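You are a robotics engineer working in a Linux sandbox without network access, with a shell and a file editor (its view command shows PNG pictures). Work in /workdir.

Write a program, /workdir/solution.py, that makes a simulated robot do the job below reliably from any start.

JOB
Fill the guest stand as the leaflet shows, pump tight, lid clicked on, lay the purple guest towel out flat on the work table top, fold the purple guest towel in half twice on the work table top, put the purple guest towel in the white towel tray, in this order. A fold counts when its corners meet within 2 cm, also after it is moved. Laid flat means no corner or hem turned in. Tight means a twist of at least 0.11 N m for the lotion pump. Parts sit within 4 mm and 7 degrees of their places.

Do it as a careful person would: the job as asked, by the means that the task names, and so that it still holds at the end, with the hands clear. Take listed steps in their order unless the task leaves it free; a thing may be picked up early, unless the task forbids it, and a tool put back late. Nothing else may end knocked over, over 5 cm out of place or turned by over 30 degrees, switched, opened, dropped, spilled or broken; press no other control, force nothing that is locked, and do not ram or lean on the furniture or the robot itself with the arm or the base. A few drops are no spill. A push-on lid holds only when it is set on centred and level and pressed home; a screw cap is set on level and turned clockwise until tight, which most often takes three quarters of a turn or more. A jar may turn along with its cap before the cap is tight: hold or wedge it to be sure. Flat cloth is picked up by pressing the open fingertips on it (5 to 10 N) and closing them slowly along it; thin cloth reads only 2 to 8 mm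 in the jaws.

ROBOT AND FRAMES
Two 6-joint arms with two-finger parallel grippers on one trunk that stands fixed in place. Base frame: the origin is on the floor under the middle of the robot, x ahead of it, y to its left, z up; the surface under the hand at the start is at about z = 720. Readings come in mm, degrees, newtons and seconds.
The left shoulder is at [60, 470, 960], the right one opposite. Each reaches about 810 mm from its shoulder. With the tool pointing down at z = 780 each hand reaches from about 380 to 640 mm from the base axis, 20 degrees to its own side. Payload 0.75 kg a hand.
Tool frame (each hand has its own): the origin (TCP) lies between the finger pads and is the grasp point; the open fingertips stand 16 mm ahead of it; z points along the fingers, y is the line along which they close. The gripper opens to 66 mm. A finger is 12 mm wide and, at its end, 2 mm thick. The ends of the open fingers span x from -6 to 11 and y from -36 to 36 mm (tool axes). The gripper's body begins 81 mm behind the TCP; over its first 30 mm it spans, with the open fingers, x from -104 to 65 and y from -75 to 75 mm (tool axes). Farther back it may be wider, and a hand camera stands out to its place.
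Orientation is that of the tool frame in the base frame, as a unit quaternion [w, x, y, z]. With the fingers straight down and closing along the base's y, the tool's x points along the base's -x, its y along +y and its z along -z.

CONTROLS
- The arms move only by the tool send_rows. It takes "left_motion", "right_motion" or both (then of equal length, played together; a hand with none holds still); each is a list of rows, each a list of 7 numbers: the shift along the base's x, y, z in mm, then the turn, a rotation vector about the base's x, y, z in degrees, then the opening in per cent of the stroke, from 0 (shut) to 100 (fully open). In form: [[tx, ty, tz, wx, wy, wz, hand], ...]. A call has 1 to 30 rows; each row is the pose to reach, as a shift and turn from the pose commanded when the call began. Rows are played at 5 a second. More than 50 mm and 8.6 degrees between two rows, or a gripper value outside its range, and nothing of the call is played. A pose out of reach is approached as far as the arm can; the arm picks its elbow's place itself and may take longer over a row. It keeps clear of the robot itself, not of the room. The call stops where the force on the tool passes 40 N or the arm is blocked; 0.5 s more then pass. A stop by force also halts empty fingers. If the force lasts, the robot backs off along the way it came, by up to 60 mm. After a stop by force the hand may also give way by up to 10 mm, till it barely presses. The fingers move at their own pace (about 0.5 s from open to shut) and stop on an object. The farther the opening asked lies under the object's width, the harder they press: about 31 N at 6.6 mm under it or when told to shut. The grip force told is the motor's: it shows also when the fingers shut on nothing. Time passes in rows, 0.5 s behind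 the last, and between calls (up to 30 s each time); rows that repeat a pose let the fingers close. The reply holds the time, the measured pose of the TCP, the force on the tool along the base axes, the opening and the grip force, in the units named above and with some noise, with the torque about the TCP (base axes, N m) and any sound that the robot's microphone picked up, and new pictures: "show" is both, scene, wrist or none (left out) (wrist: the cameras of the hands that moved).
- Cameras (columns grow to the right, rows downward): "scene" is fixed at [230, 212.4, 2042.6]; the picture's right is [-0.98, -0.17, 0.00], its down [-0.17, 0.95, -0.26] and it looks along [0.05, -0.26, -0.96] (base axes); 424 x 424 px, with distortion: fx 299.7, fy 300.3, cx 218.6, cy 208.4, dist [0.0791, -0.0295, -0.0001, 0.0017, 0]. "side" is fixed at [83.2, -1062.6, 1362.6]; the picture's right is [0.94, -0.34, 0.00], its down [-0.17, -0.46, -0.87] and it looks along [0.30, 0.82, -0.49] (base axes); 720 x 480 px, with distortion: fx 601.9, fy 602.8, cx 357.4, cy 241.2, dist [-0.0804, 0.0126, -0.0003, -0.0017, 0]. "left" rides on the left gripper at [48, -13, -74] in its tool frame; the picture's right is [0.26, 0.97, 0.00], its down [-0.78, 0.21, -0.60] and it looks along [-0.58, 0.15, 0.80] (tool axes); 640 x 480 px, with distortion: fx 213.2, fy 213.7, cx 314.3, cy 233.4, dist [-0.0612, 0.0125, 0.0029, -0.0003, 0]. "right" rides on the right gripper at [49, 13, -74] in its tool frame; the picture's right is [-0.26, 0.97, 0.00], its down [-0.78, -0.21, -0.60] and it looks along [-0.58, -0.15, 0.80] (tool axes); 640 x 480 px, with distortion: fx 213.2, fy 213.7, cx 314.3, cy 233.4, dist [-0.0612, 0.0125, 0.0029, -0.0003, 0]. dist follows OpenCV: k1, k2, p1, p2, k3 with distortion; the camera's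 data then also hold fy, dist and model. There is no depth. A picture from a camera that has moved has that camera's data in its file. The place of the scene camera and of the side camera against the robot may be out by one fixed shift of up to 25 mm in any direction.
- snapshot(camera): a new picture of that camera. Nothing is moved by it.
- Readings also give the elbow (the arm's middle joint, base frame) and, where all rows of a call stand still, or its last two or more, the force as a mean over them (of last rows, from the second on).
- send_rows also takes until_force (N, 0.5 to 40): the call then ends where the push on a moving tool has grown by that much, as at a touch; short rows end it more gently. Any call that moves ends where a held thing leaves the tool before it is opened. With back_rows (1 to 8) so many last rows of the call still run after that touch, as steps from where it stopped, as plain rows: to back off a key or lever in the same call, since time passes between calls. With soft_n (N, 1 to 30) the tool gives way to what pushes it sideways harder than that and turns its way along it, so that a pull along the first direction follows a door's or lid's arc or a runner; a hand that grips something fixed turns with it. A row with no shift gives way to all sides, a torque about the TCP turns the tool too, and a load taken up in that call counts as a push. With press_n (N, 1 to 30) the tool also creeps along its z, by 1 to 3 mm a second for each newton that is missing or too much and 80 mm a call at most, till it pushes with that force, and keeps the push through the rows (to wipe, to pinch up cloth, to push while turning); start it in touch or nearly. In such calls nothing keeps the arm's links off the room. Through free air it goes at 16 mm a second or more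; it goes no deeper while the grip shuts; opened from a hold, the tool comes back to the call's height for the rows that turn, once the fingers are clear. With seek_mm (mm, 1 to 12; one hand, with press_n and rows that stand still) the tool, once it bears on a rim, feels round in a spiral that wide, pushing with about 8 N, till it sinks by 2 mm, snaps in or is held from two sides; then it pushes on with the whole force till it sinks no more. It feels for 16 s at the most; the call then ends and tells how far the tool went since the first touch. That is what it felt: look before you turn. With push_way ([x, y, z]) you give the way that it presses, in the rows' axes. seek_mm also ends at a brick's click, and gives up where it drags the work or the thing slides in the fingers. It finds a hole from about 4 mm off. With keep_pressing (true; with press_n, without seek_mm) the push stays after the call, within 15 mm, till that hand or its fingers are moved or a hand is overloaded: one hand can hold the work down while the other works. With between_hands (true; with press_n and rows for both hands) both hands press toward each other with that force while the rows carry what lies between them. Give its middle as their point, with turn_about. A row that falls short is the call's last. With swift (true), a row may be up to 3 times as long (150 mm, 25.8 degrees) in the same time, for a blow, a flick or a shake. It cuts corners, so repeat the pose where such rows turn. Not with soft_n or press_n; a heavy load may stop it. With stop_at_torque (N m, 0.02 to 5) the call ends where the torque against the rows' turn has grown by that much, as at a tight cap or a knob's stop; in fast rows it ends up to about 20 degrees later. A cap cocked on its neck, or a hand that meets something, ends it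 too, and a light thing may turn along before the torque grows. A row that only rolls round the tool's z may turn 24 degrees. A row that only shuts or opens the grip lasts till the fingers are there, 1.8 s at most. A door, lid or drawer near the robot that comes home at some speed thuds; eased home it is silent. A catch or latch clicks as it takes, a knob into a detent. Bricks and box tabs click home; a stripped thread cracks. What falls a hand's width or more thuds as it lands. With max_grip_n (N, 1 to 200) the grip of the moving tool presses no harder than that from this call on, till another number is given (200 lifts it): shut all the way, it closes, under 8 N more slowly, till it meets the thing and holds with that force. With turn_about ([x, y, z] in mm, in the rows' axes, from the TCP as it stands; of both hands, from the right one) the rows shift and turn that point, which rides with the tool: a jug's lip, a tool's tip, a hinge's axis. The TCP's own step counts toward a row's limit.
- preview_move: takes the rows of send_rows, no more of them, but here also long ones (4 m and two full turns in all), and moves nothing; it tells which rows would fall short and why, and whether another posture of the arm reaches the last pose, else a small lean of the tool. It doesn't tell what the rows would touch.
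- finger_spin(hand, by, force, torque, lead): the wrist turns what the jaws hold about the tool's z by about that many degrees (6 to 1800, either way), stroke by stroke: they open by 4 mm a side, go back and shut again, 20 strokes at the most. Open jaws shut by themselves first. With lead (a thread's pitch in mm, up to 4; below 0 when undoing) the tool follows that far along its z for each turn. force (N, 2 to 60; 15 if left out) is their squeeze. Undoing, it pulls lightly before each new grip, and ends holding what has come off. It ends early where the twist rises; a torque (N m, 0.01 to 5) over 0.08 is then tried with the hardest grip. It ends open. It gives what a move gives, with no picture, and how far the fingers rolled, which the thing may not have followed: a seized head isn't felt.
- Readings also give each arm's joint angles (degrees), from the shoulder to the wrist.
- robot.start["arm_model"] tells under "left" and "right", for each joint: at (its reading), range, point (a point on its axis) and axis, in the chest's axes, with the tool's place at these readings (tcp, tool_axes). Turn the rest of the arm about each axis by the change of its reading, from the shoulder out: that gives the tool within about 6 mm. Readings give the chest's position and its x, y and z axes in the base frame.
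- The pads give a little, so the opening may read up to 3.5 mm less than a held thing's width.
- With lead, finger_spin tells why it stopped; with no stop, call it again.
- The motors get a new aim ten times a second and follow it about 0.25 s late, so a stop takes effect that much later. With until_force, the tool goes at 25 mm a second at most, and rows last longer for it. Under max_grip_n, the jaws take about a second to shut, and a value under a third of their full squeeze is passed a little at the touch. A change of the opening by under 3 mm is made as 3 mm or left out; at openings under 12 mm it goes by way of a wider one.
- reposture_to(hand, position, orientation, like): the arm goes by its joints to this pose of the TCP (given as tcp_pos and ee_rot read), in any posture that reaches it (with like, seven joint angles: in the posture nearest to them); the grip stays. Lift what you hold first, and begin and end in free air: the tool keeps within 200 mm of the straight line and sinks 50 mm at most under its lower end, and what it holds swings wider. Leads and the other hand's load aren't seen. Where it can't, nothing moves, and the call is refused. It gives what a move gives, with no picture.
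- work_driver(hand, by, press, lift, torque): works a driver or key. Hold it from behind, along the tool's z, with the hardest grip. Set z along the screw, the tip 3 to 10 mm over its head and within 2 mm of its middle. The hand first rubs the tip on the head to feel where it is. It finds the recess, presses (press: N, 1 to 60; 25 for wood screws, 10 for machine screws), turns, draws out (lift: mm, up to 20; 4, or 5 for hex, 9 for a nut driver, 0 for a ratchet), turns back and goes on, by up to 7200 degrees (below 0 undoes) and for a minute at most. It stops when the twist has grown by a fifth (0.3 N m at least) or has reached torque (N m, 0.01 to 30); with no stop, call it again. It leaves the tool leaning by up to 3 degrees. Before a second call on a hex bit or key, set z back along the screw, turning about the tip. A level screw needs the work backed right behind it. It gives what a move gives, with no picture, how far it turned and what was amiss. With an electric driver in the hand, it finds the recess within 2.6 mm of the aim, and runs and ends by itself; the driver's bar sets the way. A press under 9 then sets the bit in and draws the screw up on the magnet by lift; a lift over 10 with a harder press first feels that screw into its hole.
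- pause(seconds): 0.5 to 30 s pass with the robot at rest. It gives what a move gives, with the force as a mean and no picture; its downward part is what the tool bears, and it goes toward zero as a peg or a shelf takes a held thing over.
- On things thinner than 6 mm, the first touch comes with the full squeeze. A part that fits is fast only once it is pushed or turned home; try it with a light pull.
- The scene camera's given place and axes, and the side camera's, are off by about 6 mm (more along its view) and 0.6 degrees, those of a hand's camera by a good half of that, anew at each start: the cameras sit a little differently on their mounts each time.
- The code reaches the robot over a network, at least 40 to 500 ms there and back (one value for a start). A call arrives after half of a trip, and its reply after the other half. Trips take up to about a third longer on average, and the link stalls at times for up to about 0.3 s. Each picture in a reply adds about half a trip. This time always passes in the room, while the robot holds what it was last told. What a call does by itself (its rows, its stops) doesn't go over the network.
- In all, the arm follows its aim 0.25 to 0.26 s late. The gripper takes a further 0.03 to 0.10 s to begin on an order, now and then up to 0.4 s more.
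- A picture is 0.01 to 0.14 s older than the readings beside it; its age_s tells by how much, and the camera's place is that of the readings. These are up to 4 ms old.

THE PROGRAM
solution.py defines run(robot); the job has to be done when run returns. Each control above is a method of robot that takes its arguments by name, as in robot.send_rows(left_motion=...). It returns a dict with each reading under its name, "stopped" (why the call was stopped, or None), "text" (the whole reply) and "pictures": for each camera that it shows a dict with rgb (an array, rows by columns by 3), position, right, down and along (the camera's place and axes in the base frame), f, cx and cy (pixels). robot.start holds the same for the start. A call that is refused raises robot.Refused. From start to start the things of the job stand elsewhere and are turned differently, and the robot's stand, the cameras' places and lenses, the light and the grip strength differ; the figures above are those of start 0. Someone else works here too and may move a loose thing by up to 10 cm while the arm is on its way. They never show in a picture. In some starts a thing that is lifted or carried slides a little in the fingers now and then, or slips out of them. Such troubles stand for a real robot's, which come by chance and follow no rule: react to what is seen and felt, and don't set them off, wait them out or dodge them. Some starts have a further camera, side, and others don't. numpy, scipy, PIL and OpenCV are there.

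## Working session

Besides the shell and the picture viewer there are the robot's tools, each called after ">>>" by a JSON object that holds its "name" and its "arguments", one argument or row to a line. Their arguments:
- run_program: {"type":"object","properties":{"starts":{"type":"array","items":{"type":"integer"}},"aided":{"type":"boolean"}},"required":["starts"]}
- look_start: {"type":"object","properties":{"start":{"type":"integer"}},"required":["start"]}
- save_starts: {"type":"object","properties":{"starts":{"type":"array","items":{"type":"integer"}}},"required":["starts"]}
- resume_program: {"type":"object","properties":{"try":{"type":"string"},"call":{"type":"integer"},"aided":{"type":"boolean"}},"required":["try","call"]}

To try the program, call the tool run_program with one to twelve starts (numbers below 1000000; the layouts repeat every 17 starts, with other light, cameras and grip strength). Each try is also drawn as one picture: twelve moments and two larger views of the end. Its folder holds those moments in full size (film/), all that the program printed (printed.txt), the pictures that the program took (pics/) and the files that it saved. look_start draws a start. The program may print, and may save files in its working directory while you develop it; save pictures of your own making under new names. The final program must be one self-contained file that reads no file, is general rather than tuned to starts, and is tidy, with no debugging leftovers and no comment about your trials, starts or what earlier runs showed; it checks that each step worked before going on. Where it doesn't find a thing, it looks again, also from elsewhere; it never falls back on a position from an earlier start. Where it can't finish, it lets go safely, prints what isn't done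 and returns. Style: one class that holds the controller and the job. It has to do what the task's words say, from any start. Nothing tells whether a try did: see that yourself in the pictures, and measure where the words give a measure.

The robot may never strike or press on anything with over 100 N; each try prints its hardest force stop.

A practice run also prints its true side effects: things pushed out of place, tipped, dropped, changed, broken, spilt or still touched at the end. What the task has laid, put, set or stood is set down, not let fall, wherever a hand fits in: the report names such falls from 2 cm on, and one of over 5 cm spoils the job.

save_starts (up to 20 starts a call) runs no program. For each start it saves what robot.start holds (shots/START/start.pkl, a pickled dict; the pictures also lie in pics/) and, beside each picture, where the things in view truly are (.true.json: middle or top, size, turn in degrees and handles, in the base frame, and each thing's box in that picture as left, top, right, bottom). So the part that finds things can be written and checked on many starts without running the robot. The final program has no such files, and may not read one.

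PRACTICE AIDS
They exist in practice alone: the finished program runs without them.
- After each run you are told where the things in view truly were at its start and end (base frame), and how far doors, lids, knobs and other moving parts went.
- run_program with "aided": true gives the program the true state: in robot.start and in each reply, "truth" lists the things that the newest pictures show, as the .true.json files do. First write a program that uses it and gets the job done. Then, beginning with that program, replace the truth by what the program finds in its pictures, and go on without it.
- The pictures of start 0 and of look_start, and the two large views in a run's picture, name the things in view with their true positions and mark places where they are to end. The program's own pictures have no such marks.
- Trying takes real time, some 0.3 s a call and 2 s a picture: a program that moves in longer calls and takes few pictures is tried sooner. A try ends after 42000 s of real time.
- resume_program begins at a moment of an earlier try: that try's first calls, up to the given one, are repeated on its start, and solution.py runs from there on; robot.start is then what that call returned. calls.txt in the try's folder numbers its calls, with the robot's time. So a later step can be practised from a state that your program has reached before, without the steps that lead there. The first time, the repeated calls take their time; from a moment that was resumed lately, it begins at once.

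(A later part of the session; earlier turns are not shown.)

```bash
cd /workdir/dev; cat job_stand.py
```

```text
    # ------------------------------------------------------------ where the things are

    def where(self, name):
        """The middle of a thing's foot."""
        board, point = self.stands[name]
        return apply(self.board(board), point)

    def note(self, name, point):
        board = 'stand' if self.over('stand', point) else 'blue tray'
        self.stands[name] = board, apply(inverse(self.board(board)), point)

    def over(self, board, points, margin=0.0):
        return (np.abs(apply(inverse(self.board(board)), points)[..., :2]) < np.add(BOARDS[board][:2], margin)).all(-1)

    def ground(self, points):
        """The height of what a thing would stand on at these points."""
        return TABLE + np.where(self.over('stand', points), STAND_TOP, np.where(self.over('blue tray', points), TRAY_FLOOR, 0))

    def cylinders(self, skip=()):
        """All that stands about, as upright cylinders (x, y, radius, foot, top)."""
        out = []
        for name in self.stands:
            if name not in skip and name != self.load:
                x, y, z = self.where(name)
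                solids = FIXTURES.get(name) or THINGS[name].solids
                out += [(x, y, radius, z + foot, z + top) for radius, foot, top in solids]
        return out

    def load_mask(self, view):
        """Where the thing in the hand hides the room."""
        mask = np.zeros_like(view.hidden)
        if self.load in THINGS and view.hand == 'right':
            for radius, foot, top in THINGS[self.load].solids:
                points = apply(self.in_hand, surface_of([(0, 0, radius + 1.5, foot, top)]))
                pixels = project(view.pic, self.mount['right'], points)
                cv2.fillConvexPoly(mask, cv2.convexHull(np.round(pixels).astype(np.int32)), 1)
        return mask

    def check(self, name, view, foot=None):
        """Fit a standing thing near foot, or near where it was; gives its foot and how well it fits."""
        foot = self.where(name) if foot is None else foot
        others = self.cylinders([name])
        pose, _, share = fit_round(THINGS[name], view, frame(foot), [4, 4, 0.6, 0.2, 0.2, 0.1], others, hidden=view.covered)
        return pose[:3, 3], share * (tint_share(THINGS[name], view, pose, others) > 0.25)

    def search(self, name, view, middle, span):
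        """Search a view for a standing thing within span of middle; tells whether it was found."""
        steps = np.arange(-span, span, 3.0)
        feet = np.stack(np.meshgrid(middle[0] + steps, middle[1] + steps, TABLE), -1).reshape(-1, 3)
        feet[:, 2] = self.ground(feet) + PUMP_FOOT * (name == 'pump')
        for x, y, radius, _, _ in self.cylinders([name, 'holder']):
            feet = feet[np.hypot(feet[:, 0] - x, feet[:, 1] - y) > radius + THINGS[name].solids[0][0] - 6]
        if name == 'pump':
            feet = feet[self.over('blue tray', feet, -10)]
        fits = [(score, *self.check(name, view, foot)) for score, foot in round_guesses(THINGS[name], view, feet, 5)]
        _, foot, share = max(fits, key=lambda fit: fit[2] + 0.5 * fit[0], default=(0, None, 0))
        if share > 0.45:
            self.note(name, foot)
        return share > 0.45

    def look_down(self, hand, point, height=270.0, heading=0.0):
        """Take a view from over point."""
        for lean, back in ((-10, 0), (0, 30), (10, 70), (25, 130), (35, 200)):
            spot = np.r_[point[:2], TABLE + height] - back * turn([0, 0, heading])[:, 0]
            goal = tool_at(spot, tool_axes(heading, lean), self.mount[hand][:3, 3])
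            if self.room_in_joints(hand, goal) > 2 and goal[0, 3] > PEDESTAL[0] + 20:
                break
        self.travel(hand, goal, STROKE, show=True)
        return self.look(hand)

    def views_of(self, hand, point, first=270):
        """Views of a place, from one side after another."""
        for x, y, height, heading in ((0, 0, first, 0), (-20, -40, 290, 30), (-20, 50, 290, -30), (50, 0, 340, 0), (0, 0, 230, 60)):
            yield self.look_down(hand, np.add(point[:2], [x, y]), height, heading)

    def locate_board(self, hand, name, point):
        self.known.discard(name)
        if not any(self.find_board(view, name) for view in self.views_of(hand, point)):
            raise Trouble(f'the {name} was not found')

    def locate(self, name, point, span=130, height=270):
        """Find a standing thing anew; gives the view that showed it."""
        self.stands.pop(name, None)
        for view in self.views_of('right', point, height):
            if self.search(name, view, point, span):
                return view
        raise Trouble(f'the {name} was not found')

    def survey(self):
        """Find the tray, the stand and all that is to go onto it."""
        view = self.look('right')
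        for name, ahead in (('blue tray', 0), ('stand', 150)):
            if not self.find_board(view, name):
                self.locate_board('right', name, self.pose('right')[:2, 3] + [ahead, 0])
        self.note('socket', apply(self.board('stand'), SOCKET * [1, 1, 0]))
        for board, names in (('stand', ['lid']), ('blue tray', ['mug', 'flask', 'soap', 'dish', 'pot', 'pump'])):
            view = self.look_down('right', self.board(board)[:3, 3])
            for name in [name for name in names if not self.search(name, view, self.board(board)[:3, 3], 130)]:
                self.locate(name, self.board(board)[:3, 3], 220)
        self.note('holder', self.where('pump') - [0, 0, PUMP_FOOT])

    # ------------------------------------------------------------ keeping clear

    def room_in_joints(self, hand, goal):
        """How far, in degrees, the joints stay from their limits with the tool at goal; negative if out of reach."""
        bearing, heading = self.bearing(hand, goal[:3, 3] - 200 * goal[:3, 2]), heading_of(goal)
        side = 1 if hand == 'right' else -1
        return self.joints_for(hand, goal, np.array([side * bearing, 25, 80, 0, 70, side * wrap(bearing - heading)]))[1]

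    def obstacles(self, skip=()):
        points = [[(PEDESTAL[0] - back, y, z) for y in range(-650, 650, 20)
                   for back, z in ((0, PEDESTAL[1]), (0, PEDESTAL[1] - 25), (25, PEDESTAL[1]), (50, PEDESTAL[1]))]]
        if self.cylinders(skip):
            points.append(surface_of(self.cylinders(skip)))
        return np.concatenate(points + [self.top_of(board) for board in ('stand', 'white tray') if board in self.known])

    def top_of(self, board, step=20.0):
        """Points all over a board, at the height of its top or rim."""
        a, b, z = BOARDS[board]
        x, y = np.meshgrid(*[np.linspace(-half, half, int(2 + 2 * half / step)) for half in (a, b)])
        return apply(self.board(board), np.c_[x.ravel(), y.ravel(), np.full(x.size, z)])

    def room(self, hand, pose, opening, points, with_load=False):
        """The least distance of the hand, and of its load if asked, from the points."""
        points = points[np.linalg.norm(points - pose[:3, 3], axis=1) < 240]
        if not len(points):
            return 100.0
        room = room_between(hand_boxes(hand, opening), pose, points)
        if with_load and hand == 'right' and self.load:
            local = apply(inverse(pose @ self.in_hand), points)
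            radius, length = BULK[self.load]
            beyond = np.c_[np.hypot(local[:, 0], local[:, 1]) - radius, -local[:, 2], local[:, 2] - length]
            room = min(room, np.linalg.norm(beyond.clip(0), axis=1).min())
        return room

    def travel(self, hand, goal, opening=None, **options):
        """Go up, across and down to goal, no higher than is needed to clear everything."""
        start, points = self.pose(hand), np.r_[self.obstacles(), hand_points(OTHER[hand], self.pose(OTHER[hand]))]
        size = max(self.gap(hand), opening or 0)
        steps = int(2 + np.abs(offset(goal, start) / [15, 15, 1e3, 10, 10, 10]).max())
        for height in np.arange(min(start[2, 3], goal[2, 3]), 1100, 8.0):
            tops = [lifted(pose, max(0, height - pose[2, 3])) for pose in (start, goal)]
            way = self.way_round(hand, *tops)
            poses = along_path(way, np.linspace(0, 1, len(way)), np.linspace(0, 1, steps + 1))
            if min(self.room(hand, pose, size, points, True) for pose in poses) > 9:
                break
        stopped = self.move(hand, way + [goal], opening, **options)
        if stopped:
            self.move(hand, lifted(self.pose(hand), 40))
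            raise Trouble(f'the {hand} arm was stopped: {stopped}')

    def way_round(self, hand, start, goal):
        """Poses from start to goal that turn the hand the way round which its wrist allows."""
        bearings = [self.bearing(hand, pose[:3, 3] - 200 * pose[:3, 2]) for pose in (start, goal)]
        ends = [bearing + wrap(heading_of(pose) - bearing) for bearing, pose in zip(bearings, (start, goal))]
        unturned = frame(goal[:3, 3], turn([0, 0, ends[0] - ends[1]]) @ goal[:3, :3])
        shares = np.linspace(0, 1, 2 + int(abs(ends[1] - ends[0]) / 45))
        return [frame(pose[:3, 3], turn([0, 0, share * (ends[1] - ends[0])]) @ pose[:3, :3])
                for pose, share in zip(along_path([start, unturned], [0, 1], shares), shares)]

    def roomiest(self, poses, opening, skip, rise=60.0):
        """Of (cost, pose) pairs for the right hand, the reachable pose with most room, at and above it."""
        points = self.obstacles(skip)
        rooms = [min(self.room('right', lifted(pose, up), opening, points) for up in (0, 15, 30)) for _, pose in poses]
        for k in np.argsort([cost - min(room, 14) for room, (cost, _) in zip(rooms, poses)]):
            if rooms[k] > 0 and all(self.room_in_joints('right', lifted(poses[k][1], up)) > 3 for up in (-5, rise)):
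                return poses[k][1]
        raise Trouble('there is no room for the hand')

    # ------------------------------------------------------------ picking up and setting down

    def lean_for(self, point):
        """How far the tool has to lean outward to reach point with ease, and to keep off the standing brush."""
        tall = self.obstacles()
        tall = tall[(tall[:, 2] > TABLE + 120) & (tall[:, 0] > PEDESTAL[0])]
        for lean in (0, 8, 16, 24):
            poses = [tool_at(point, tool_axes(heading, lean), PAD) for heading in range(10, 51, 10)]
            if self.room_in_joints('right', poses[0]) > 7 and max(self.room('right', pose, 40, tall) for pose in poses) > 13:
                return lean
        return 30

    def pick(self, name, goal, headings=range(-120, 121, 10)):
        """Take a standing thing between the fingers and lift it a little, held so that it can be set down at goal."""
        thing = THINGS[name]
        (width, height), top = thing.grip, max(solid[2] for solid in thing.solids)
        opening = min(STROKE, max(width + 16, 36))
        for _ in range(5):
            foot = self.where(name)
            lean = max(self.lean_for(point + [0, 0, height]) for point in (foot, goal))
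            grasp = self.roomiest([(abs(heading) / 30, tool_at(foot + [0, 0, height], tool_axes(heading, lean), PAD))
                                   for heading in headings], opening, [name, 'holder'])
            self.travel('right', lifted(grasp, top - height + 30), opening, show=True)
            for rise in (top - height + 8, 0):
                seen, share = self.check(name, self.look('right'))
                if share < 0.4 or np.linalg.norm(seen - foot) > 8:
                    break
                self.note(name, seen)
                grasp = tool_at(np.r_[seen[:2], foot[2] + height], grasp[:3, :3], PAD)
                if rise:
                    self.move('right', lifted(grasp, rise), speed=60, show=True)
            else:
                self.settle('right', lifted(grasp, top - height + 8), 1.5)
                if not self.move('right', grasp, speed=40, until_force=12) and self.close_on(name, grasp):
                    return
                self.grip({'right': opening})
            self.move('right', lifted(self.pose('right'), top - height + 10))
            self.locate(name, foot)
        raise Trouble(f'the {name} could not be picked up')

    def close_on(self, name, grasp):
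        width = THINGS[name].grip[0]
        self.settle('right', grasp, 1.5, 2)
        self.grip({'right': max(0.0, width - 12)}, 5)
        if abs(self.gap('right') + 1.5 - width) > 4:
            return False
        self.in_hand = inverse(self.pose('right')) @ frame(self.where(name))
        self.in_hand[1, 3] *= 0.3
        self.load = name
        return True

    def see_load(self, view):
        """Measure how the load lies in the fingers, also if it has slid or tipped; tells whether it was seen there."""
        thing, tool = THINGS[self.load], self.pose('right')
        if self.gap('right') < thing.grip[0] - 6:
            return False
        pose, pads = tool @ self.in_hand, apply(tool, PAD)
        lever = np.eye(6)
        lever[:3, 3:] = np.radians(np.cross(np.eye(3), pose[:3, 3] - pads)).T
        mix = lever @ np.kron(np.eye(2), tool[:3, :3]) * [1.5, 0.8, 1.5, 1.0, 2.0, 0.2]
        fits = [fit_round(thing, view, pose, mix @ mix.T * (0.05 if self.load == 'brush' else 1))]
        for slides, tips in (((4, 8, 13, -4), (0,)), ((0, 5, 10), (-7, 7, -14, 14, -22, 22))):
            if max(fit[2] for fit in fits) < 0.62:
                fits += [fit_round(thing, view, nudged(pose, lever @ np.r_[0, 0, -slide, tip * tool[:3, 1]]), mix @ mix.T)
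                         for slide in slides for tip in tips]
        pose, _, share = max(fits, key=lambda fit: fit[2] + 0.06 * (fit is fits[0]))
        say('    load', len(fits), round(share, 2), (inverse(tool) @ pose)[:3, 3], turn_of(pose[:3, :3])[:2])
        if share > 0.4 and self.load == 'pump':
            x, y, z = pose[:3, 3]
            tip, _, seen = fit_round(TUBE, view, pose, [1.5, 1.5, 0.1, 0.1, 0.1, 0.1], [(x, y, 13.3, z + 33, z + 47.5)], (5, 3, 2))
            say('    tip', round(seen, 2), tip[:3, 3] - pose[:3, 3])
            if seen > 0.6:
                swing = np.degrees(np.cross(tip[:3, 3] - pose[:3, 3], pose[:3, 2]) / 45)
                pose = frame(tip[:3, 3], turn(swing) @ pose[:3, :3])
        if share > 0.4:
            self.in_hand = inverse(tool) @ pose
        return share > 0.4

    def holding(self, foot, heading):
        """The tool pose in which the load stands upright with its foot at foot."""
        axes = tool_axes(heading)
        up = axes @ self.in_hand[:3, 2]
        tilt = np.cross(up, [0, 0, 1])
        return tool_at(foot, turn(unit(tilt) * np.degrees(np.arccos(min(1.0, up[2])))) @ axes, self.in_hand[:3, 3])

    def load_foot(self):
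        return (self.pose('right') @ self.in_hand)[:3, 3]

    def align(self, target, heading, within, under=None):
        """Bring the load's foot to target(), by sight; under is the thing that it is to go onto."""
        for _ in range(6):
            view = self.look('right')
            if not self.see_load(view):
< truncated lines 264-358 >
        self.insert(lambda: self.place_of('soap'), 8, heading, 1.2)
        self.let_go()

    def close_pot(self):
        """Set the lid on the pot and press it home."""
        self.pick('lid', self.place_of('lid'))

        def rim(rise=0.0):
            return self.where('pot') + [0, 0, PLACES['lid'][1] + rise]

        heading = self.carry(rim(), 22, ['pot'])
        for _ in range(3):
            self.insert(lambda: rim(3), 5, heading, force=0, probe=2.0)
            for force in (12, 20, 26):
                self.heard = ''
                self.bear_down(heading, force)
                say('  lid', force, self.load_foot() - rim(), self.heard)
                if self.heard:
                    return self.let_go()
            self.move('right', self.holding(rim(13), heading), speed=40, show=True)
        raise Trouble('the lid would not click on')

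    def nozzle_bearing(self, view, pose):
        """Which way the nozzle of the pump at pose points, in degrees about its axis."""
        angles = np.arange(-180, 180, 3.0)
        gold = view.lab[..., 2] * (1 - view.hidden)

        def level(side):
            points = [apply(frame(axes=turn([0, 0, a])), [(r, side, NOZZLE[1]) for r in range(15, 24, 2)]) for a in angles]
            return sample(gold, project(view.pic, view.cam, apply(pose, points))).mean(1)

        return angles[np.argmax(level(0) - np.maximum(level(-5), level(5)))]

    def heading(self, hand='right'):
        return heading_of(self.pose(hand))

    def bearing(self, hand, point):
        """The direction of a point from the hand's shoulder."""
        out = point[:2] - self.arm[hand]['points'][0][:2]
        return np.degrees(np.arctan2(out[1], out[0]))

    def pressing(self, hand, point, force):
        """Where to aim so that the soft arm presses straight down on point with about that force."""
        return point - force / 0.8 * (turn([0, 0, self.bearing(hand, point)]) @ [0.47, 0, 1])

    def set_pump(self):
        """Take the pump from its holder, hang it into the flask and start its thread."""
        view = self.locate('pump', self.where('pump'), 110, 210)
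        self.note('holder', self.where('pump') - [0, 0, PUMP_FOOT])
        nozzle = wrap(self.nozzle_bearing(view, frame(self.where('pump'))), 180)
        self.pick('pump', self.place_of('pump'), [nozzle + side for side in (0, -20, 20)])
        self.move('right', lifted(self.pose('right'), 56), speed=40)

        def neck(rise=0.0):
            return self.where('flask') + [0, 0, PUMP_LOOSE + rise]

        heading = self.carry(neck(), 50, ['flask'], [self.bearing('right', neck()) + 155])
        self.insert(lambda: neck(12), 64 - PUMP_LOOSE, heading, 0.7, 'flask', 0)
        for _ in range(3):
            self.align(lambda: neck(9), heading, 0.9, 'flask')
            if self.lower(neck(-2), heading) < 4.8:
                break
        self.bear_down(heading, 6)
        self.twist(heading, 310)
        self.in_hand = inverse(self.pose('right')) @ frame(neck(-2.0))
        self.let_go()

    def see_pump(self):
        """Measure the pump on the flask; gives where its nozzle points."""
        view = self.look('right')
        foot, share = self.check('flask', view)
        if share > 0.3 and np.linalg.norm(foot - self.place_of('flask')) < 2.5:
            self.note('flask', np.r_[foot[:2], self.place_of('flask')[2]])
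        guess = np.r_[self.where('flask')[:2], self.where('pump')[2]]
        pose, _, share = fit_round(THINGS['pump'], view, frame(guess), [0.5, 0.5, 2, 0.3, 0.3, 0.1])
        say('  pump seen', round(share, 2), pose[:3, 3] - self.place_of('flask'), rel(self.robot, 'pump'), rel(self.robot, 'flask'))
        height = np.clip(pose[2, 3] - self.where('flask')[2], PLACES['pump'][1], PUMP_LOOSE)
        self.note('pump', self.where('flask') + [0, 0, height] if share > 0.5 else guess)
        return self.nozzle_bearing(view, frame(self.where('pump')))

    def take_head(self, highest):
        """Grip the pump's head, clear of the nozzle, with the fingertips on its collar."""
        heading = highest - max(0.0, (highest - self.see_pump() + 12) % 180 - 24)

        def grasp(rise):
            return tool_at(self.where('pump') + [0, 0, COLLAR + rise], tool_axes(heading), PAD)

        self.move('right', self.way_round('right', self.pose('right'), grasp(28)), 36, speed=80, show=True)
        self.see_pump()
        for _ in range(4):
            self.move('right', grasp(1.5), speed=40)
            self.settle('right', grasp(1.5), 1.2)
            self.grip({'right': 0}, 5)
            say('  head', self.gap('right'), apply(self.pose('right'), PAD) - self.place_of('flask'))
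            if abs(self.gap('right') - 15.5) < 3:
                break
            self.note('pump', self.where('pump') + [0, 0, 2.5 * np.sign(self.gap('right') - 15.5)])
            self.grip({'right': 36})
        else:
            raise Trouble('the pump could not be gripped')
        self.load, self.in_hand = 'pump', inverse(self.pose('right')) @ frame(np.r_[apply(self.pose('right'), PAD)[:2], self.where('pump')[2]])
        self.in_hand[0, 3] = (inverse(self.pose('right')) @ frame(self.where('pump')))[0, 3]
        return heading

    def bear_down(self, heading, force):
        """Press the load down with about that force, without pushing it aside."""
        foot = np.r_[self.where(PLACES[self.load][0])[:2], self.load_foot()[2]]
        pads, aim = apply(self.holding(foot, heading), PAD), self.pressing('right', foot, force)
        self.move('right', self.pose('right'))
        for _ in range(3):
            if self.move('right', self.holding(aim, heading), speed=25, pressed=True):
                break
            miss = (apply(self.pose('right'), PAD) - pads) * [1, 1, 0]
            say('    press', miss, self.reply['right_force'], self.load_foot()[2] - foot[2], extra(self.reply))
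            if np.linalg.norm(miss) < 1.5 and abs(force - self.push('right')) < 3.5:
                break
            aim = self.pressing('right', aim - miss, np.clip(force - self.push('right'), -8, 8))

    def twist(self, heading, by):
        """Turn the pump clockwise as it is pressed; gives the new heading and whether the pump resists."""
        aim = (self.goal['right'] @ self.in_hand)[:3, 3]
        stopped = self.move('right', [self.holding(aim - [0, 0, a / 120], heading - a) for a in np.linspace(0, by, int(2 + by / 10))],
                            pressed=True, stop_at_torque=TWIST)
        heading += wrap(self.heading() - heading + by / 2) - by / 2
        felt = -self.reading('right')[:3, 2] @ self.reply['right_wrist_torque']
        say('  turn', round(heading), self.load_foot() - self.place_of('flask'), self.reply['right_force'], round(felt, 2), bool(stopped))
        return heading, bool(stopped) or felt > TWIST

    def screw_pump(self):
        """Screw the pump down until it sits low and resists again and again; pressing holds the flask still."""
        middle = self.bearing('right', self.where('flask'))
        for force in (14, 18, 20, 22, 24, 26, 26):
            heading, resisted = self.take_head(middle + 158), 0
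            self.bear_down(heading, force)
            while heading > middle - 150 and resisted < 3:
                heading, resists = self.twist(heading, min(50, heading - middle + 158))
                resisted = (resisted + 1) * resists
                if resists and resisted < 3:
                    self.bear_down(heading, force + 2)
            self.let_go()
            self.see_pump()
            if resisted > 2 and self.where('pump')[2] < self.place_of('pump')[2] + 2:
                return
        raise Trouble('the pump would not get tight')

    def face_nozzle(self):
        """Turn the flask in its well, by the pump, until the nozzle points to the front as in the leaflet."""
        middle = self.bearing('right', self.where('flask'))
        for _ in range(3):
            by = (self.see_pump() - heading_of(self.board('stand')) - 180 + 20) % 360 - 20
            say('  nozzle off', by)
            if abs(by) < 6:
                return
            heading = self.take_head(middle + min(158, by / 2 + 90))
            foot, by = self.load_foot(), min(by, heading - middle + 158)
            self.move('right', [self.holding(foot, heading - a) for a in np.linspace(0, by, int(2 + abs(by) / 10))])
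            self.let_go()

    # ------------------------------------------------------------ the toothbrush

    def find_brush(self):
        """The pose of the lying brush, and its covariance."""
        for view in self.views_of('right', self.board('blue tray')[:3, 3], 220):
            fits = [fit_round(THINGS['brush'], view, guess, [4, 4, 5, 1.5, 1.5, 4], self.cylinders())
                    for guess in brush_guesses(view, TABLE + 18)]
            pose, cov, share = max(fits, key=lambda fit: fit[2])
            say('  brush', share, pose[:3, 3], pose[:3, 2] * 57.3)
            if share > 0.75:
                return pose, cov
        raise Trouble('the toothbrush was not found')

    def brush_grasp(self, lying, skip=()):
        """A slanting grip on the handle, rolled about it as far as the hand needs for room."""
        left = unit(np.cross([0, 0, 1], lying[:3, 2]))
        axes = np.c_[lying[:3, 2], left, np.cross(lying[:3, 2], left)]
        point = apply(lying, [0, 0, THINGS['brush'].grip[1]])
        depth = 7.0 if point[2] > self.ground(point) + 10 else 10.0
        return self.roomiest([(abs(roll) / 5, tool_at(point, axes @ turn([roll, 0, 0]) @ tool_axes(0, -20), [3, 0, depth]))
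                              for roll in range(-35, 36, 5)], 22, skip)

    def pick_brush(self):
        for _ in range(5):
            lying, cov = self.find_brush()
            grasp = self.brush_grasp(lying, ['pot'])
            if self.room('right', grasp, 22, surface_of(self.cylinders(set(self.stands) - {'pot'}))) < 4:
                self.park('pot', grasp)
                continue
            in_hand = inverse(grasp) @ lying
            self.travel('right', lifted(grasp @ frame([0, 0, -22]), 30), 30, show=True)
            for back in (22, 0):
                seen, cov, share = fit_round(THINGS['brush'], self.look('right'), lying, cov + np.diag([1, 1, 0.6, 0.3, 0.3, 0.5]) ** 2, self.cylinders())
                say('  brush', share, seen[:3, 3], seen[:3, 2] * 57.3)
                if share < 0.45:
                    break
                swing = np.degrees(np.cross(lying[:3, 2], seen[:3, 2]))
                lying = frame(seen[:3, 3], turn(swing) @ lying[:3, :3])
                grasp = lying @ inverse(in_hand)
                if back:
                    self.move('right', grasp @ frame([0, 0, -back]), 22, speed=60, show=True)
            else:
                self.settle('right', grasp @ frame([0, 0, -22]), 1.5)
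                self.move('right', grasp, speed=30)
                self.settle('right', grasp, 1.2, 2)
                self.grip({'right': 0}, 5)
                say('  closed', self.gap('right'), (inverse(self.pose('right')) @ lying)[:3, 3], in_hand[:3, 3])
                if abs(self.gap('right') - 10.5) < 3:
                    in_hand[[0, 2], 3] = (inverse(self.pose('right')) @ lying)[[0, 2], 3]
                    self.load, self.in_hand = 'brush', in_hand
                    return self.move('right', lifted(self.pose('right'), 30), speed=50, show=True)
                self.grip({'right': 22})
            self.move('right', [self.pose('right') @ frame([0, 0, -22]), lifted(self.pose('right') @ frame([0, 0, -22]), 30)])
        raise Trouble('the toothbrush could not be picked up')

    def stand_brush(self):
        """Turn the brush upright and lower it into its socket."""
        self.pick_brush()
        self.see_load(self.look('right'))

        def seat():
            return self.where('socket') + [0, 0, SOCKET[2] - SOCKET_DEPTH]

        self.travel('right', tool_at(seat() + [-15, -25, 130], tool_axes(60, 10)), speed=100, show=True)
        self.see_load(self.look('right'))
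        self.travel('right', self.holding(seat() + [-25, -45, SOCKET_DEPTH + 25], 60), speed=100, show=True)
        self.see_load(self.look('right'))
        heading = self.carry(seat(), SOCKET_DEPTH + 12, ['socket'], (45, 60, 75))
        self.insert(seat, SOCKET_DEPTH, heading, force=0, probe=2.5)
        self.empty.discard('socket')
        self.move('right', self.pose('right'))
        self.load = None
        self.note('brush', seat())
        self.grip({'right': 26}, 4)
        back = self.pose('right') @ frame([0, 0, -45])
        self.move('right', [back, lifted(back, 120), tool_at(seat() + [-20, -35, 200], tool_axes(heading), PAD)], speed=100)

    def over_brush(self, heading, rise, shift=(0.0, 0.0), ahead=0.0):
        """The pose with the fingertips by rise over the top of the standing brush."""
        return tool_at(self.where('brush') + np.r_[shift, BULK['brush'][1] + rise], tool_axes(heading), TIP + [ahead, 0, 0])

    def see_bristles(self):
        """How far the top of the standing brush is off the socket's axis, and which way the bristles point."""
        for heading in (0, 50, -50):
            self.travel('right', self.over_brush(heading, 30), 30, show=True)
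            lean, bearing, fit = fit_brush_head(self.look('right'), self.where('brush') - [0, 0, 1.5])
            say('  bristles', lean, bearing, fit, rel(self.robot, 'brush'))
            if fit > 0.6:
                return lean + 1.5 * turn([0, 0, heading])[:2, 0], bearing
        raise Trouble('the toothbrush does not stand in its socket')

    def face_bristles(self):
        """Take the standing brush by its flat head, set it upright and turn the bristles as in the leaflet."""
        for turns in range(4):
            lean, bearing = self.see_bristles()
            wanted = heading_of(self.board('stand')) - 90
            if turns and abs(wrap(bearing - wanted)) < 20 and (np.linalg.norm(lean) < 4.5 or turns == 3):
                return
            start, end, ahead = (wrap(bearing + 180), wanted + 180, 1.8) if abs(bearing) > 40 else (bearing, wanted, -2.5)
            self.move('right', self.way_round('right', self.pose('right'), self.over_brush(start, 10, lean, ahead)), speed=60)
            self.settle('right', self.over_brush(start, 10, lean, ahead), 1.2)
            if not self.move('right', self.over_brush(start, -11, lean, ahead), speed=40, until_force=12):
                self.grip({'right': 0}, 6)
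                say('  gap', self.gap('right'))
                shares = np.linspace(0, 1, int(2 + abs(end - start) / 10))
                path = [self.over_brush(start + s * (end - start), -10.5, (1 - s) * lean + s * np.array([0, 1.5]), ahead) for s in shares]
                self.move('right', path, speed=40)
                self.settle('right', path[-1], 1.0)
                self.grip({'right': 26}, 5)
            self.move('right', lifted(self.pose('right'), 30), speed=60)
        raise Trouble('the toothbrush could not be turned')
```

```bash
cd /workdir/dev; cat hooks.py build.py e3.py e6.py sm.py t53.py; cat cloth.py
```

```text
# ================================================================ development only
import pickle, time, traceback
np.set_printoptions(suppress=True, linewidth=200, precision=1)
class Logged:
    def __init__(s, robot):
        s.robot, s.start, s.Refused, s.log, s.job, s.truth = robot, robot.start, robot.Refused, [], None, {}
        s.note(robot.start)
    def note(s, r):
        for t in r.get('truth') or []: s.truth[t['name']] = t
    def __getattr__(s, name):
        f = getattr(s.robot, name)
        def g(**k):
            r = f(**k); s.note(r)
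            light = dict(r); light['pictures'] = {c: {a: b for a, b in p.items() if a != 'rgb'} for c, p in (r.get('pictures') or {}).items()}
            s.log.append({'name': name, 'args': k, 'reply': light}); return r
        return g
def say(*a): print(*a, file=open('log.txt', 'a'))
def dev(robot, body):
    L = Logged(robot); views = []; L.marks, L.first, L.side = {}, 0, 'side' in robot.start['pictures']
    if SAVED:
        import base64; d, L.first, L.side, L.truth = pickle.loads(base64.b64decode(SAVED)); J = Job.__new__(Job); J.__dict__.update(d, robot=L)
    else: J = Job(L)
    look = J.look
    def spy(hand, *a, **k):
        v = look(hand, *a, **k); views.append((len(L.log), hand, v, J.pose(hand), J.gap(hand), dict(L.truth))); v.more = dict(boards={b: J.board(b) for b in BOARDS}, load=J.load, in_hand=J.in_hand, stands=dict(J.stands)); return v
    J.look = spy
    try: body(J, L)
    except Exception as e: print('CRASH', repr(e)); say(traceback.format_exc())
    pickle.dump(L.marks, open('marks.pkl', 'wb'))
    V = [dict(call=n, hand=h, cam=v.cam, pose=p, gap=g, truth=t, tag=getattr(v, 'tag', None), **v.more,
              pic={a: b for a, b in v.pic.items() if a != 'rgb'}) for n, h, v, p, g, t in views]
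    pickle.dump(dict(start=robot.start, log=L.log, views=V, state=J.state, cov=J.cov, mount=J.mount, table=J.table, opening=J.opening,
                     known=J.known), open('log.pkl', 'wb'))
NAMES = {'mug': 'tooth mug', 'flask': 'lotion flask', 'pot': 'cotton wool pot', 'dish': 'round soap dish', 'soap': 'round rose soap', 'pump': 'lotion pump', 'lid': 'wooden pot lid', 'brush': 'guest toothbrush', 'towel': 'purple guest towel', 'stand': 'guest stand'}
def rel(L, n):
    if NAMES[n] not in L.truth: return ''
    t, s = L.truth[NAMES[n]], L.truth['guest stand']; p = apply(inverse(board_pose([*s['centre'][:2], s['yaw'] + 90])), [*t['centre'][:2], t['foot_top_z'][0]])
    return 'TRUE %s %s tilt %s yaw %s' % (n, p.round(), t['tilt'], t['yaw'])
def extra(r): return [x[:150] for x in r['text'].split('\n') if not x.startswith(('left_', 'left joints', 'chest', 'right_', 'right joints', 'time', 'pictures', 'truth'))]
def tw(L):
    if 'purple guest towel' not in L.truth: return np.zeros((4, 3)), 0, 0
    t = L.truth['purple guest towel']; return np.array(t['own_corners']), t['lies_open'], t['top_z']
def peek(J, L, tag, cam='side'):
    L.snapshot(camera=cam if L.side else 'scene'); c, o, z = tw(L); d = lambda a, b: np.linalg.norm((c[a] - c[b])[:2]).round(); say(tag, *(['SPREAD', max(d(a, b) for a in range(4) for b in range(4))] if tag.isupper() else []), len(L.log), '(%d)' % mark(J, L), c.round().astype(int).tolist(), o, z, 'gap', J.gap('left'), J.gap('right'))
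def mark(J, L):
    d = {k: v for k, v in J.__dict__.items() if k not in ('robot', 'look')}; d['fresh'] = {}; d['reply'] = {k: v for k, v in J.reply.items() if k != 'pictures'}
    n = L.first + len(L.log); L.marks[n] = pickle.dumps((d, n, L.side, L.truth)); return n
def calib(J):
    v = J.look('right'); J.find_board(v, 'blue tray'); J.find_board(v, 'stand')
    J.look_down('right', J.board('blue tray')[:3, 3]); J.look_down('right', J.board('stand')[:3, 3], 220, 40)
    J.locate_board('left', 'white tray', [420, 280]); J.look_down('left', J.board('white tray')[:2, 3] + [-30, -130], 230, -50)
def show_corners(o, cs): say('outline', round(area_of(o) / LONG / SHORT, 2), [(c.point.round().astype(int).tolist(), round(c.angle), round(c.flaw)) for c in cs])
import sys,os,pickle,base64
parts=['core.py','arms.py','shapes.py','things.py','cloth.py','job_base.py','job_stand.py','job_towel.py','job_main.py']
os.chdir('/workdir/dev')
src=''.join(open(p).read() for p in parts if os.path.exists(p))
open('lib.py','w').write(src)
if len(sys.argv)>1:
    saved='SAVED = None\n'
    if len(sys.argv)>2:
        run,n=sys.argv[2].split(':'); saved='SAVED = %r\n'%base64.b64encode(pickle.load(open(f'../runs/{run}/marks.pkl','rb'))[int(n)])
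    tail='' if sys.argv[1]=='final' else open('hooks.py').read()+saved+open(sys.argv[1]).read()
    open('../solution.py','w').write(src+tail)
def body(J, L):
    J.survey()
    for f, a, n in ((J.seat, ['mug'], 'mug'), (J.seat, ['flask'], 'flask'), (J.set_pump, [], 'pump'), (J.screw_pump, [], 'pump'), (J.face_nozzle, [], 'pump'), (J.stand_brush, [], 'brush'), (J.face_bristles, [], 'brush'), (J.park, ['lid'], 'lid'), (J.seat, ['pot'], 'pot'), (J.seat, ['dish'], 'dish'), (J.close_pot, [], 'lid'), (J.lay_soap, [], 'soap')):
        say('==', n, len(L.log), L.log[-1]['reply'].get('time')); f(*a); say(rel(L, n))
def run(robot): dev(robot, body)
def body(J, L):
    calib(J); say("band", J.free_band())
    J.draw_into_tray(*J.fold_across(*J.fold_lengthwise(J.flatten())))
def run(robot): dev(robot, body)
import sys,re,glob,json,numpy as np
for d in sorted(glob.glob('../runs/%s_*'%sys.argv[1])):
    out=[]; f2=False
    try: lines=open(d+'/log.txt').read().split('\n')
    except: continue
    for l in lines:
        m=re.search(r'\) (\[\[.*\]\]) (\S+) (\S+) gap',l); c=np.array(json.loads(m.group(1))) if m else None; w=l.split() or ['']
        n=re.search(r'\((\d+)\) \[\[',l); n=n and n.group(1)
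        if w[0]=='taut':
            top=np.argsort(-c[:,2])[:2]; top=sorted(top,key=lambda k:-c[k,1]); out.append('lay%d%d%s'%(*top,''.join('r' if (int(x.strip('[],'))>0)==(i==0) else '.' for i,x in enumerate(w[1:3]))))
        elif w[0]=='length': out[-1]+=':%.0f'%float(w[1])
        elif w[0]=='seen': last=c; out.append('%s@%s'%(m.group(2),n))
        elif w[0]=='closed' and float(w[1])<1.5: out.append('MISS')
        elif w[0]=='STOP': out.append('STOP'+w[1]+' '+(re.search(r'\(row \d+: ([^;]*)',l) or re.search(r'\): ([^;]*)',l) or re.search('()',l)).group(1))
        elif w[0]=='strip':
            l_=np.argsort(-last[:,1]); P=[sorted(p,key=lambda k:last[k,2]) for p in (l_[:2],l_[2:])]; out.append('\n   FOLD1 top-bottom L%s R%s size %s'%(*[(last[p[1]]-last[p[0]]).tolist() for p in P],l[8:]))
        elif w[0]=='folded': out.append('len %.0f'%float(w[1]))
        elif w[0] in('FOLDED','TRAY'): out.append('\n   %s@%s spread %s rel(2nd,3rd,top) %s'%(w[0],n,w[2],(c[[P[1][1],P[0][1],P[0][0]]]-c[P[1][0]]).tolist()))
        elif 'Error' in w[0] or 'Trouble' in w[0] or 'Slipped' in w[0] or w[0]=='NOTE': out.append(l[:150])
    print(d.split('/')[-1],' '.join(out))
from lg import *
import lib; lib.say=print
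np.set_printoptions(suppress=True,precision=0)
def staged(s):
    J,T=shot(s)
    for b in BOARDS:
        t=T.get(NAMES[b]) or T['guest towel tray']; J.state[J.part[b]]=[*t.get('centre',t.get('top'))[:2],t['yaw']+90]; J.known.add(b)
    for n in ('mug','flask','pump','pot','dish','lid','soap'): J.note(n,J.place_of(n))
    J.note('socket', apply(J.board('stand'), SOCKET * [1, 1, 0])); J.note('brush',J.where('socket')+[0,0,12])
    return J,T
def ln(g): return None if g is None else (round(heading_of(g)),round(np.degrees(np.arccos(-g[2,2]))))
if __name__=='__main__':
  for s in range(9,17):
    J,T=staged(s); near,gap=J.free_band(); out=[]
    for h in HANDS:
        c=SimpleNamespace(point=near+[SHORT,SIDE[h]*LONG/2],edges=np.array([[-1.,0],[0,-SIDE[h]]]),inward=unit([-1,-SIDE[h]]),angle=90,flaw=2)
        out.append(ln(J.cloth_grasp(h,c.point+[-12,-11*SIDE[h]],-90*SIDE[h],5)))
    w=J.top_of('white tray',5); lim=w[np.abs(w[:,0]-near[0]-70)<85,1].min(initial=400); tt=T['work table top']
    print(s,near,round(gap),out,'tray',J.state[J.part['white tray']],'lim',round(lim),'blue x',round(J.top_of('blue tray')[:,0].min()),{k:tt[k] for k in tt if k in('top','size','yaw','centre')})


# ---------------------------------------------------------------- the towel

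LONG, SHORT = 355.0, 275.0
HALF_STRIP = 72.0                                         # half its width when folded once
FOLDED = 182.0                                            # its length when folded twice
THIN = 0.8                                                # the least that cloth reads in the jaws
INSET = 11.0                                              # a corner is held this far along its hem
BITE, SPRING = 44.0, 51.0                                 # how much of the strip's end is pinched up, and springs out when let go
STAGGER = 3.0                                             # the first fold's top layer is set off by this: it comes out of the second longer
FACING = {'left': -90.0, 'right': 90.0}                   # headings of the hands when they hold an edge between them
CELL = 2.0
GRID = np.stack(np.meshgrid(np.arange(130, 850, CELL), np.arange(-560, 560, CELL), indexing='ij'), -1)


def purple(tint):
    """From 0 to 1: how much of each pixel is the towel's colour."""
    return np.clip(np.minimum((tint[..., 1] + tint[..., 0] - 0.1) / 0.6, (tint[..., 0] + 0.3) / 0.2), 0, 1)


def towel_outline(views, level=TABLE + 3):
    """The towel's outline from above, counterclockwise in steps of CELL, and which of its points border on what no view shows."""
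    cloth, weight = np.zeros((2, *GRID.shape[:2]))
    for view in views:
        points = np.dstack([GRID, np.full(GRID.shape[:2], level)])
        pixels = project(view.pic, view.cam, points)
        steep = unit(view.cam[:3, 3] - points)[..., 2] ** 12 * (sample(1 - view.hidden, pixels, cv2.BORDER_CONSTANT) > 0)
        cloth, weight = cloth + steep * sample(purple(view.tint), pixels), weight + steep
    seen = weight > 0.6 ** 12
    mask = cv2.morphologyEx((seen & (cloth > weight / 2)).astype(np.uint8), cv2.MORPH_CLOSE, np.ones((3, 3), np.uint8))
    contours = cv2.findContours(mask, cv2.RETR_EXTERNAL, cv2.CHAIN_APPROX_NONE)[0]
    if not contours:
        return np.zeros((0, 2)), np.zeros(0, bool)
    columns, rows = max(contours, key=cv2.contourArea)[:, 0].T
    points, unsure = GRID[rows, columns], cv2.dilate(1 - seen.astype(np.uint8), np.ones((5, 5), np.uint8))[rows, columns]
    points = sum(np.roll(points, k, 0) for k in (-1, 0, 1)) / 3
    along = np.r_[0, np.cumsum(np.linalg.norm(np.roll(points, -1, 0) - points, axis=1))]
    even = [np.interp(np.arange(0, along[-1], CELL), along[:-1], v, period=along[-1]) for v in (*points.T, unsure)]
    return np.stack(even[:2], 1), even[2] > 0


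def cross(a, b):
    return a[..., 0] * b[..., 1] - a[..., 1] * b[..., 0]


def area_of(outline):
    return cross(outline, np.roll(outline, -1, 0)).sum() / 2


def corners_of(outline, unsure):
    """The outline's corners, each with its place, its two edges' directions, its angle and how cleanly it is cut."""
    def ahead(steps):
        return np.roll(outline, -steps, 0) - outline

    angles = np.degrees(np.arctan2(cross(ahead(9), ahead(-9)), (ahead(9) * ahead(-9)).sum(1))) % 360
    corners = []
    for k in np.flatnonzero((angles < 130) & (angles <= np.min([np.roll(angles, s) for s in range(-10, 11)], axis=0))):
        sides = [outline[(k + sign * np.arange(3, 19)) % len(outline)] for sign in (1, -1)]
        if unsure[(k + np.arange(-8, 9)) % len(outline)].any():
            continue
        edges = unit([side[-5:].mean(0) - side[:5].mean(0) for side in sides])
        rough = max(np.abs(cross(side - side.mean(0), edge)).max() for side, edge in zip(sides, edges))
        angle = np.degrees(np.arctan2(cross(*edges), edges[0] @ edges[1])) % 360
        blunt, point = 0.0, outline[k]
        if 40 < angle < 140:
            meeting = sides[0].mean(0) + edges[0] * cross(sides[1].mean(0) - sides[0].mean(0), edges[1]) / cross(*edges)
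            blunt = np.linalg.norm(meeting - point)
            point = meeting if blunt < 6 else point
        if angle < 135:
            corners.append(SimpleNamespace(point=point, edges=edges, inward=unit(edges.sum(0)), angle=angle,
                                           flaw=rough + blunt, index=k))
    return corners


def doubt_in(corner):
    """How little a corner of the outline looks like one of the towel's own."""
    return corner.flaw + max((corner.angle - 100) / 3, (80 - corner.angle) / 12, 0)


def on_outline(outline, a, b):
    """Whether a hem between two corners can lie all along the outline."""
    return min((b.index - a.index) % len(outline), (a.index - b.index) % len(outline)) * CELL < LONG + 30


def edge_of(outline, unsure, point, outward, half):
    """The outline's edge that faces outward, within half to either side of point: where it passes point, and which way it faces."""
    axes = np.array([outward, [-outward[1], outward[0]]])
    out, along = ((outline - point) @ axes.T).T
    facing = unit(np.roll(outline, -3, 0) - np.roll(outline, 3, 0)) @ axes[1] > 0.85
    chosen = facing & ~unsure & (np.abs(along) < half) & (np.abs(out) < 110)
    if chosen.sum() * CELL < 0.7 * half:
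        return None
    slope, level = theilslopes(out[chosen], along[chosen], method='joint')[:2]
    return point + level * axes[0], unit(axes[0] - slope * axes[1])


def middle_of(outline, unsure, point, outward):
    """The middle of the folded towel's end at point, measured from its far side, the first fold, or else from its near side."""
    far = np.array([outward[1], -outward[0]]) * np.sign(outward[1])
    for way, half in ((far, HALF_STRIP), (-far, SHORT / 4)):
        side = edge_of(outline, unsure, point - 50 * outward + half * way, way, 35)
        if side:
            return point + ((side[0] - point) @ way - half) * way
    return point


def rectangle_of(corners):
    """If there are four corners: the far ones by hand, and the lengths of the sides from the far one round; else None."""
    if len(corners) != 4:
        return None
    points = np.array([corner.point for corner in corners])
    k = np.argmax(points[:, 0] + np.roll(points[:, 0], -1))
    return {'right': corners[k], 'left': corners[(k + 1) % 4]}, np.roll(np.linalg.norm(np.roll(points, -1, 0) - points, axis=1), -k)
```

```bash
cd /workdir/dev; sed -n 258,362p job_stand.py; cat ed.py; ls ../runs | tail -8
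```

```text
    def align(self, target, heading, within, under=None):
        """Bring the load's foot to target(), by sight; under is the thing that it is to go onto."""
        for _ in range(6):
            view = self.look('right')
            if not self.see_load(view):
                raise Slipped(f'the {self.load} slipped')
            if under:
                foot, share = self.check(under, view)
                say('    under', round(share, 2), foot - self.where(under))
                if share > 0.3 and np.linalg.norm(foot - self.where(under)) < 3:
                    self.note(under, np.r_[foot[:2], self.where(under)[2]])
            goal, miss = self.holding(target(), heading), self.load_foot() - target()
            if np.hypot(*miss[:2]) < within and abs(miss[2]) < 2 and np.abs(offset(goal, self.pose('right'))[3:]).max() < 1:
                break
            self.move('right', nudged(goal, np.r_[miss * 0.15, 0, 0, 0]), speed=40, show=True)
        say('  aligned', _, miss)

    def carry(self, target, rise, skip=(), headings=range(-120, 121, 10)):
        """Carry the load until its foot hovers by rise over target; gives the hand's heading."""
        poses = [(abs(heading) / 30, self.holding(target, heading)) for heading in headings]
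        best = self.roomiest(poses, min(STROKE, self.gap('right') + 14), skip, rise + 25)
        self.travel('right', lifted(best, rise), speed=100, show=True)
        return next(heading for heading, (_, pose) in zip(headings, poses) if pose is best)

    def lower(self, foot, heading):
        """Lower the load toward foot, with the soft arm as a spring; gives how far above it the load has stayed."""
        self.move('right', self.holding(foot, heading), speed=25, touch=True)
        return self.load_foot()[2] - foot[2]

    def insert(self, place, depth, heading, within=0.7, under=None, force=2.5, probe=1.5):
        """Lower the load onto place(), which lies by depth under the rim that it has to pass.

        Where the camera tells the distance poorly, further tries lie by probe nearer and farther."""
        for shift in (0, -1, 1, 0, -2, 2, -1, 1):
            def seat():
                return place() + shift * probe * turn([0, 0, heading])[:, 0]

            self.align(lambda: seat() + [0, 0, depth + 4], heading, within, under)
            entry = min(depth + 2, 8)
            left = self.lower(seat() + [0, 0, depth - entry], heading)
            say('  lowered', left, self.load_foot() - seat(), self.reply['right_force'])
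            if left < entry - 3:
                self.lower(self.pressing('right', seat(), force), heading)
                say('  seated', self.load_foot() - seat(), self.reply['right_force'])
                if self.load_foot()[2] < seat()[2] + max(2.5, min(5, depth / 2)):
                    return
            self.move('right', self.holding(seat() + [0, 0, depth + 5], heading), speed=40, show=True)
        raise Trouble(f'the {self.load} would not go into its place')

    def let_go(self):
        """Open the fingers and draw the hand up clear of the load."""
        name, top = self.load, BULK[self.load][1]
        self.move('right', self.pose('right'))
        self.note(name, self.load_foot())
        self.load = None
        self.grip({'right': min(STROKE, self.gap('right') + 14)}, 4)
        tips = apply(self.pose('right'), TIP)[2]
        self.move('right', lifted(self.pose('right'), self.where(name)[2] + top + 15 - tips), speed=70, show=True)

    # ------------------------------------------------------------ filling the stand

    def place_of(self, name):
        """Where the foot of a thing belongs."""
        well, height = PLACES[name]
        return apply(self.board('stand'), [*WELLS[well][:2], STAND_TOP - WELL_DEPTH + height])

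    def seat(self, name):
        """Stand a thing in its well."""
        self.pick(name, self.place_of(name))
        heading = self.carry(self.place_of(name), WELL_DEPTH + 12)
        self.insert(lambda: self.place_of(name), WELL_DEPTH, heading)
        self.empty.discard(name)
        self.let_go()
        foot, share = self.check(name, self.look('right'), self.place_of(name))
        say('check', foot - self.place_of(name), share)
        if share > 0.4 and np.linalg.norm(foot - self.place_of(name)) < 2.5:
            self.note(name, (foot + self.place_of(name)) / 2)
        else:
            self.note(name, self.place_of(name))

    def park(self, name, grasp=None):
        """Set a thing aside on the emptiest spot of the tray, out of the way of the hand at grasp."""
        radius, top = BULK[name]

        def room_at(p):
            gaps = [np.hypot(p[0] - x, p[1] - y) - r - radius for x, y, r, _, _ in self.cylinders([name])]
            if grasp is not None:
                gaps.append(self.room('right', grasp, 22, surface_of([(p[0], p[1], radius, p[2], p[2] + top)])))
            return min(gaps)

        spot = max(apply(self.board('blue tray'), [(x, y, TRAY_FLOOR) for x in range(-20, 53, 4) for y in range(-72, 73, 4)]), key=room_at)
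        self.pick(name, spot)
        heading = self.carry(spot, 12)
        self.align(lambda: spot + [0, 0, 6], heading, 3)
        say('  parked', self.lower(spot - [0, 0, 4], heading))
        self.let_go()

    def lay_soap(self):
        self.pick('soap', self.place_of('soap'))
        heading = self.carry(self.place_of('soap'), 22, ['dish'])
        self.insert(lambda: self.place_of('soap'), 8, heading, 1.2)
        self.let_go()

    def close_pot(self):
import re
def sub(f,a,b,n=1):
    s=open(f).read(); assert s.count(a)>=1 and (n!=1 or s.count(a)==1),(s.count(a),a); open(f,'w').write(s.replace(a,b))
def method(f,name,new):
    """replace a def (method or function) by new text"""
    s=open(f).read(); m=re.search(r'^( *)def %s\(.*?(?=\n+\1(?:def |# ---|@)|\n\n\n|\Z)'%name,s,re.S|re.M); assert m,name
    t=s[:m.start()]+new.strip('\n')+s[m.end():]
    if not new.strip(): t=s[:m.start()].rstrip('\n')+s[m.end():]
    open(f,'w').write(t.rstrip('\n')+'\n')
def show(f,*names):
    s=open(f).read()
    for name in names: print(re.search(r'^( *)def %s\(.*?(?=\n+\1(?:def |# ---|@)|\n\n\n|\Z)'%name,s,re.S|re.M).group(0)+'\n')
if __name__=='__main__':
    import sys; show(sys.argv[1],*sys.argv[2:])
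044_start10
044_start13
044_start16
044_start2
045_start10
045_start13
045_start16
045_start2
```

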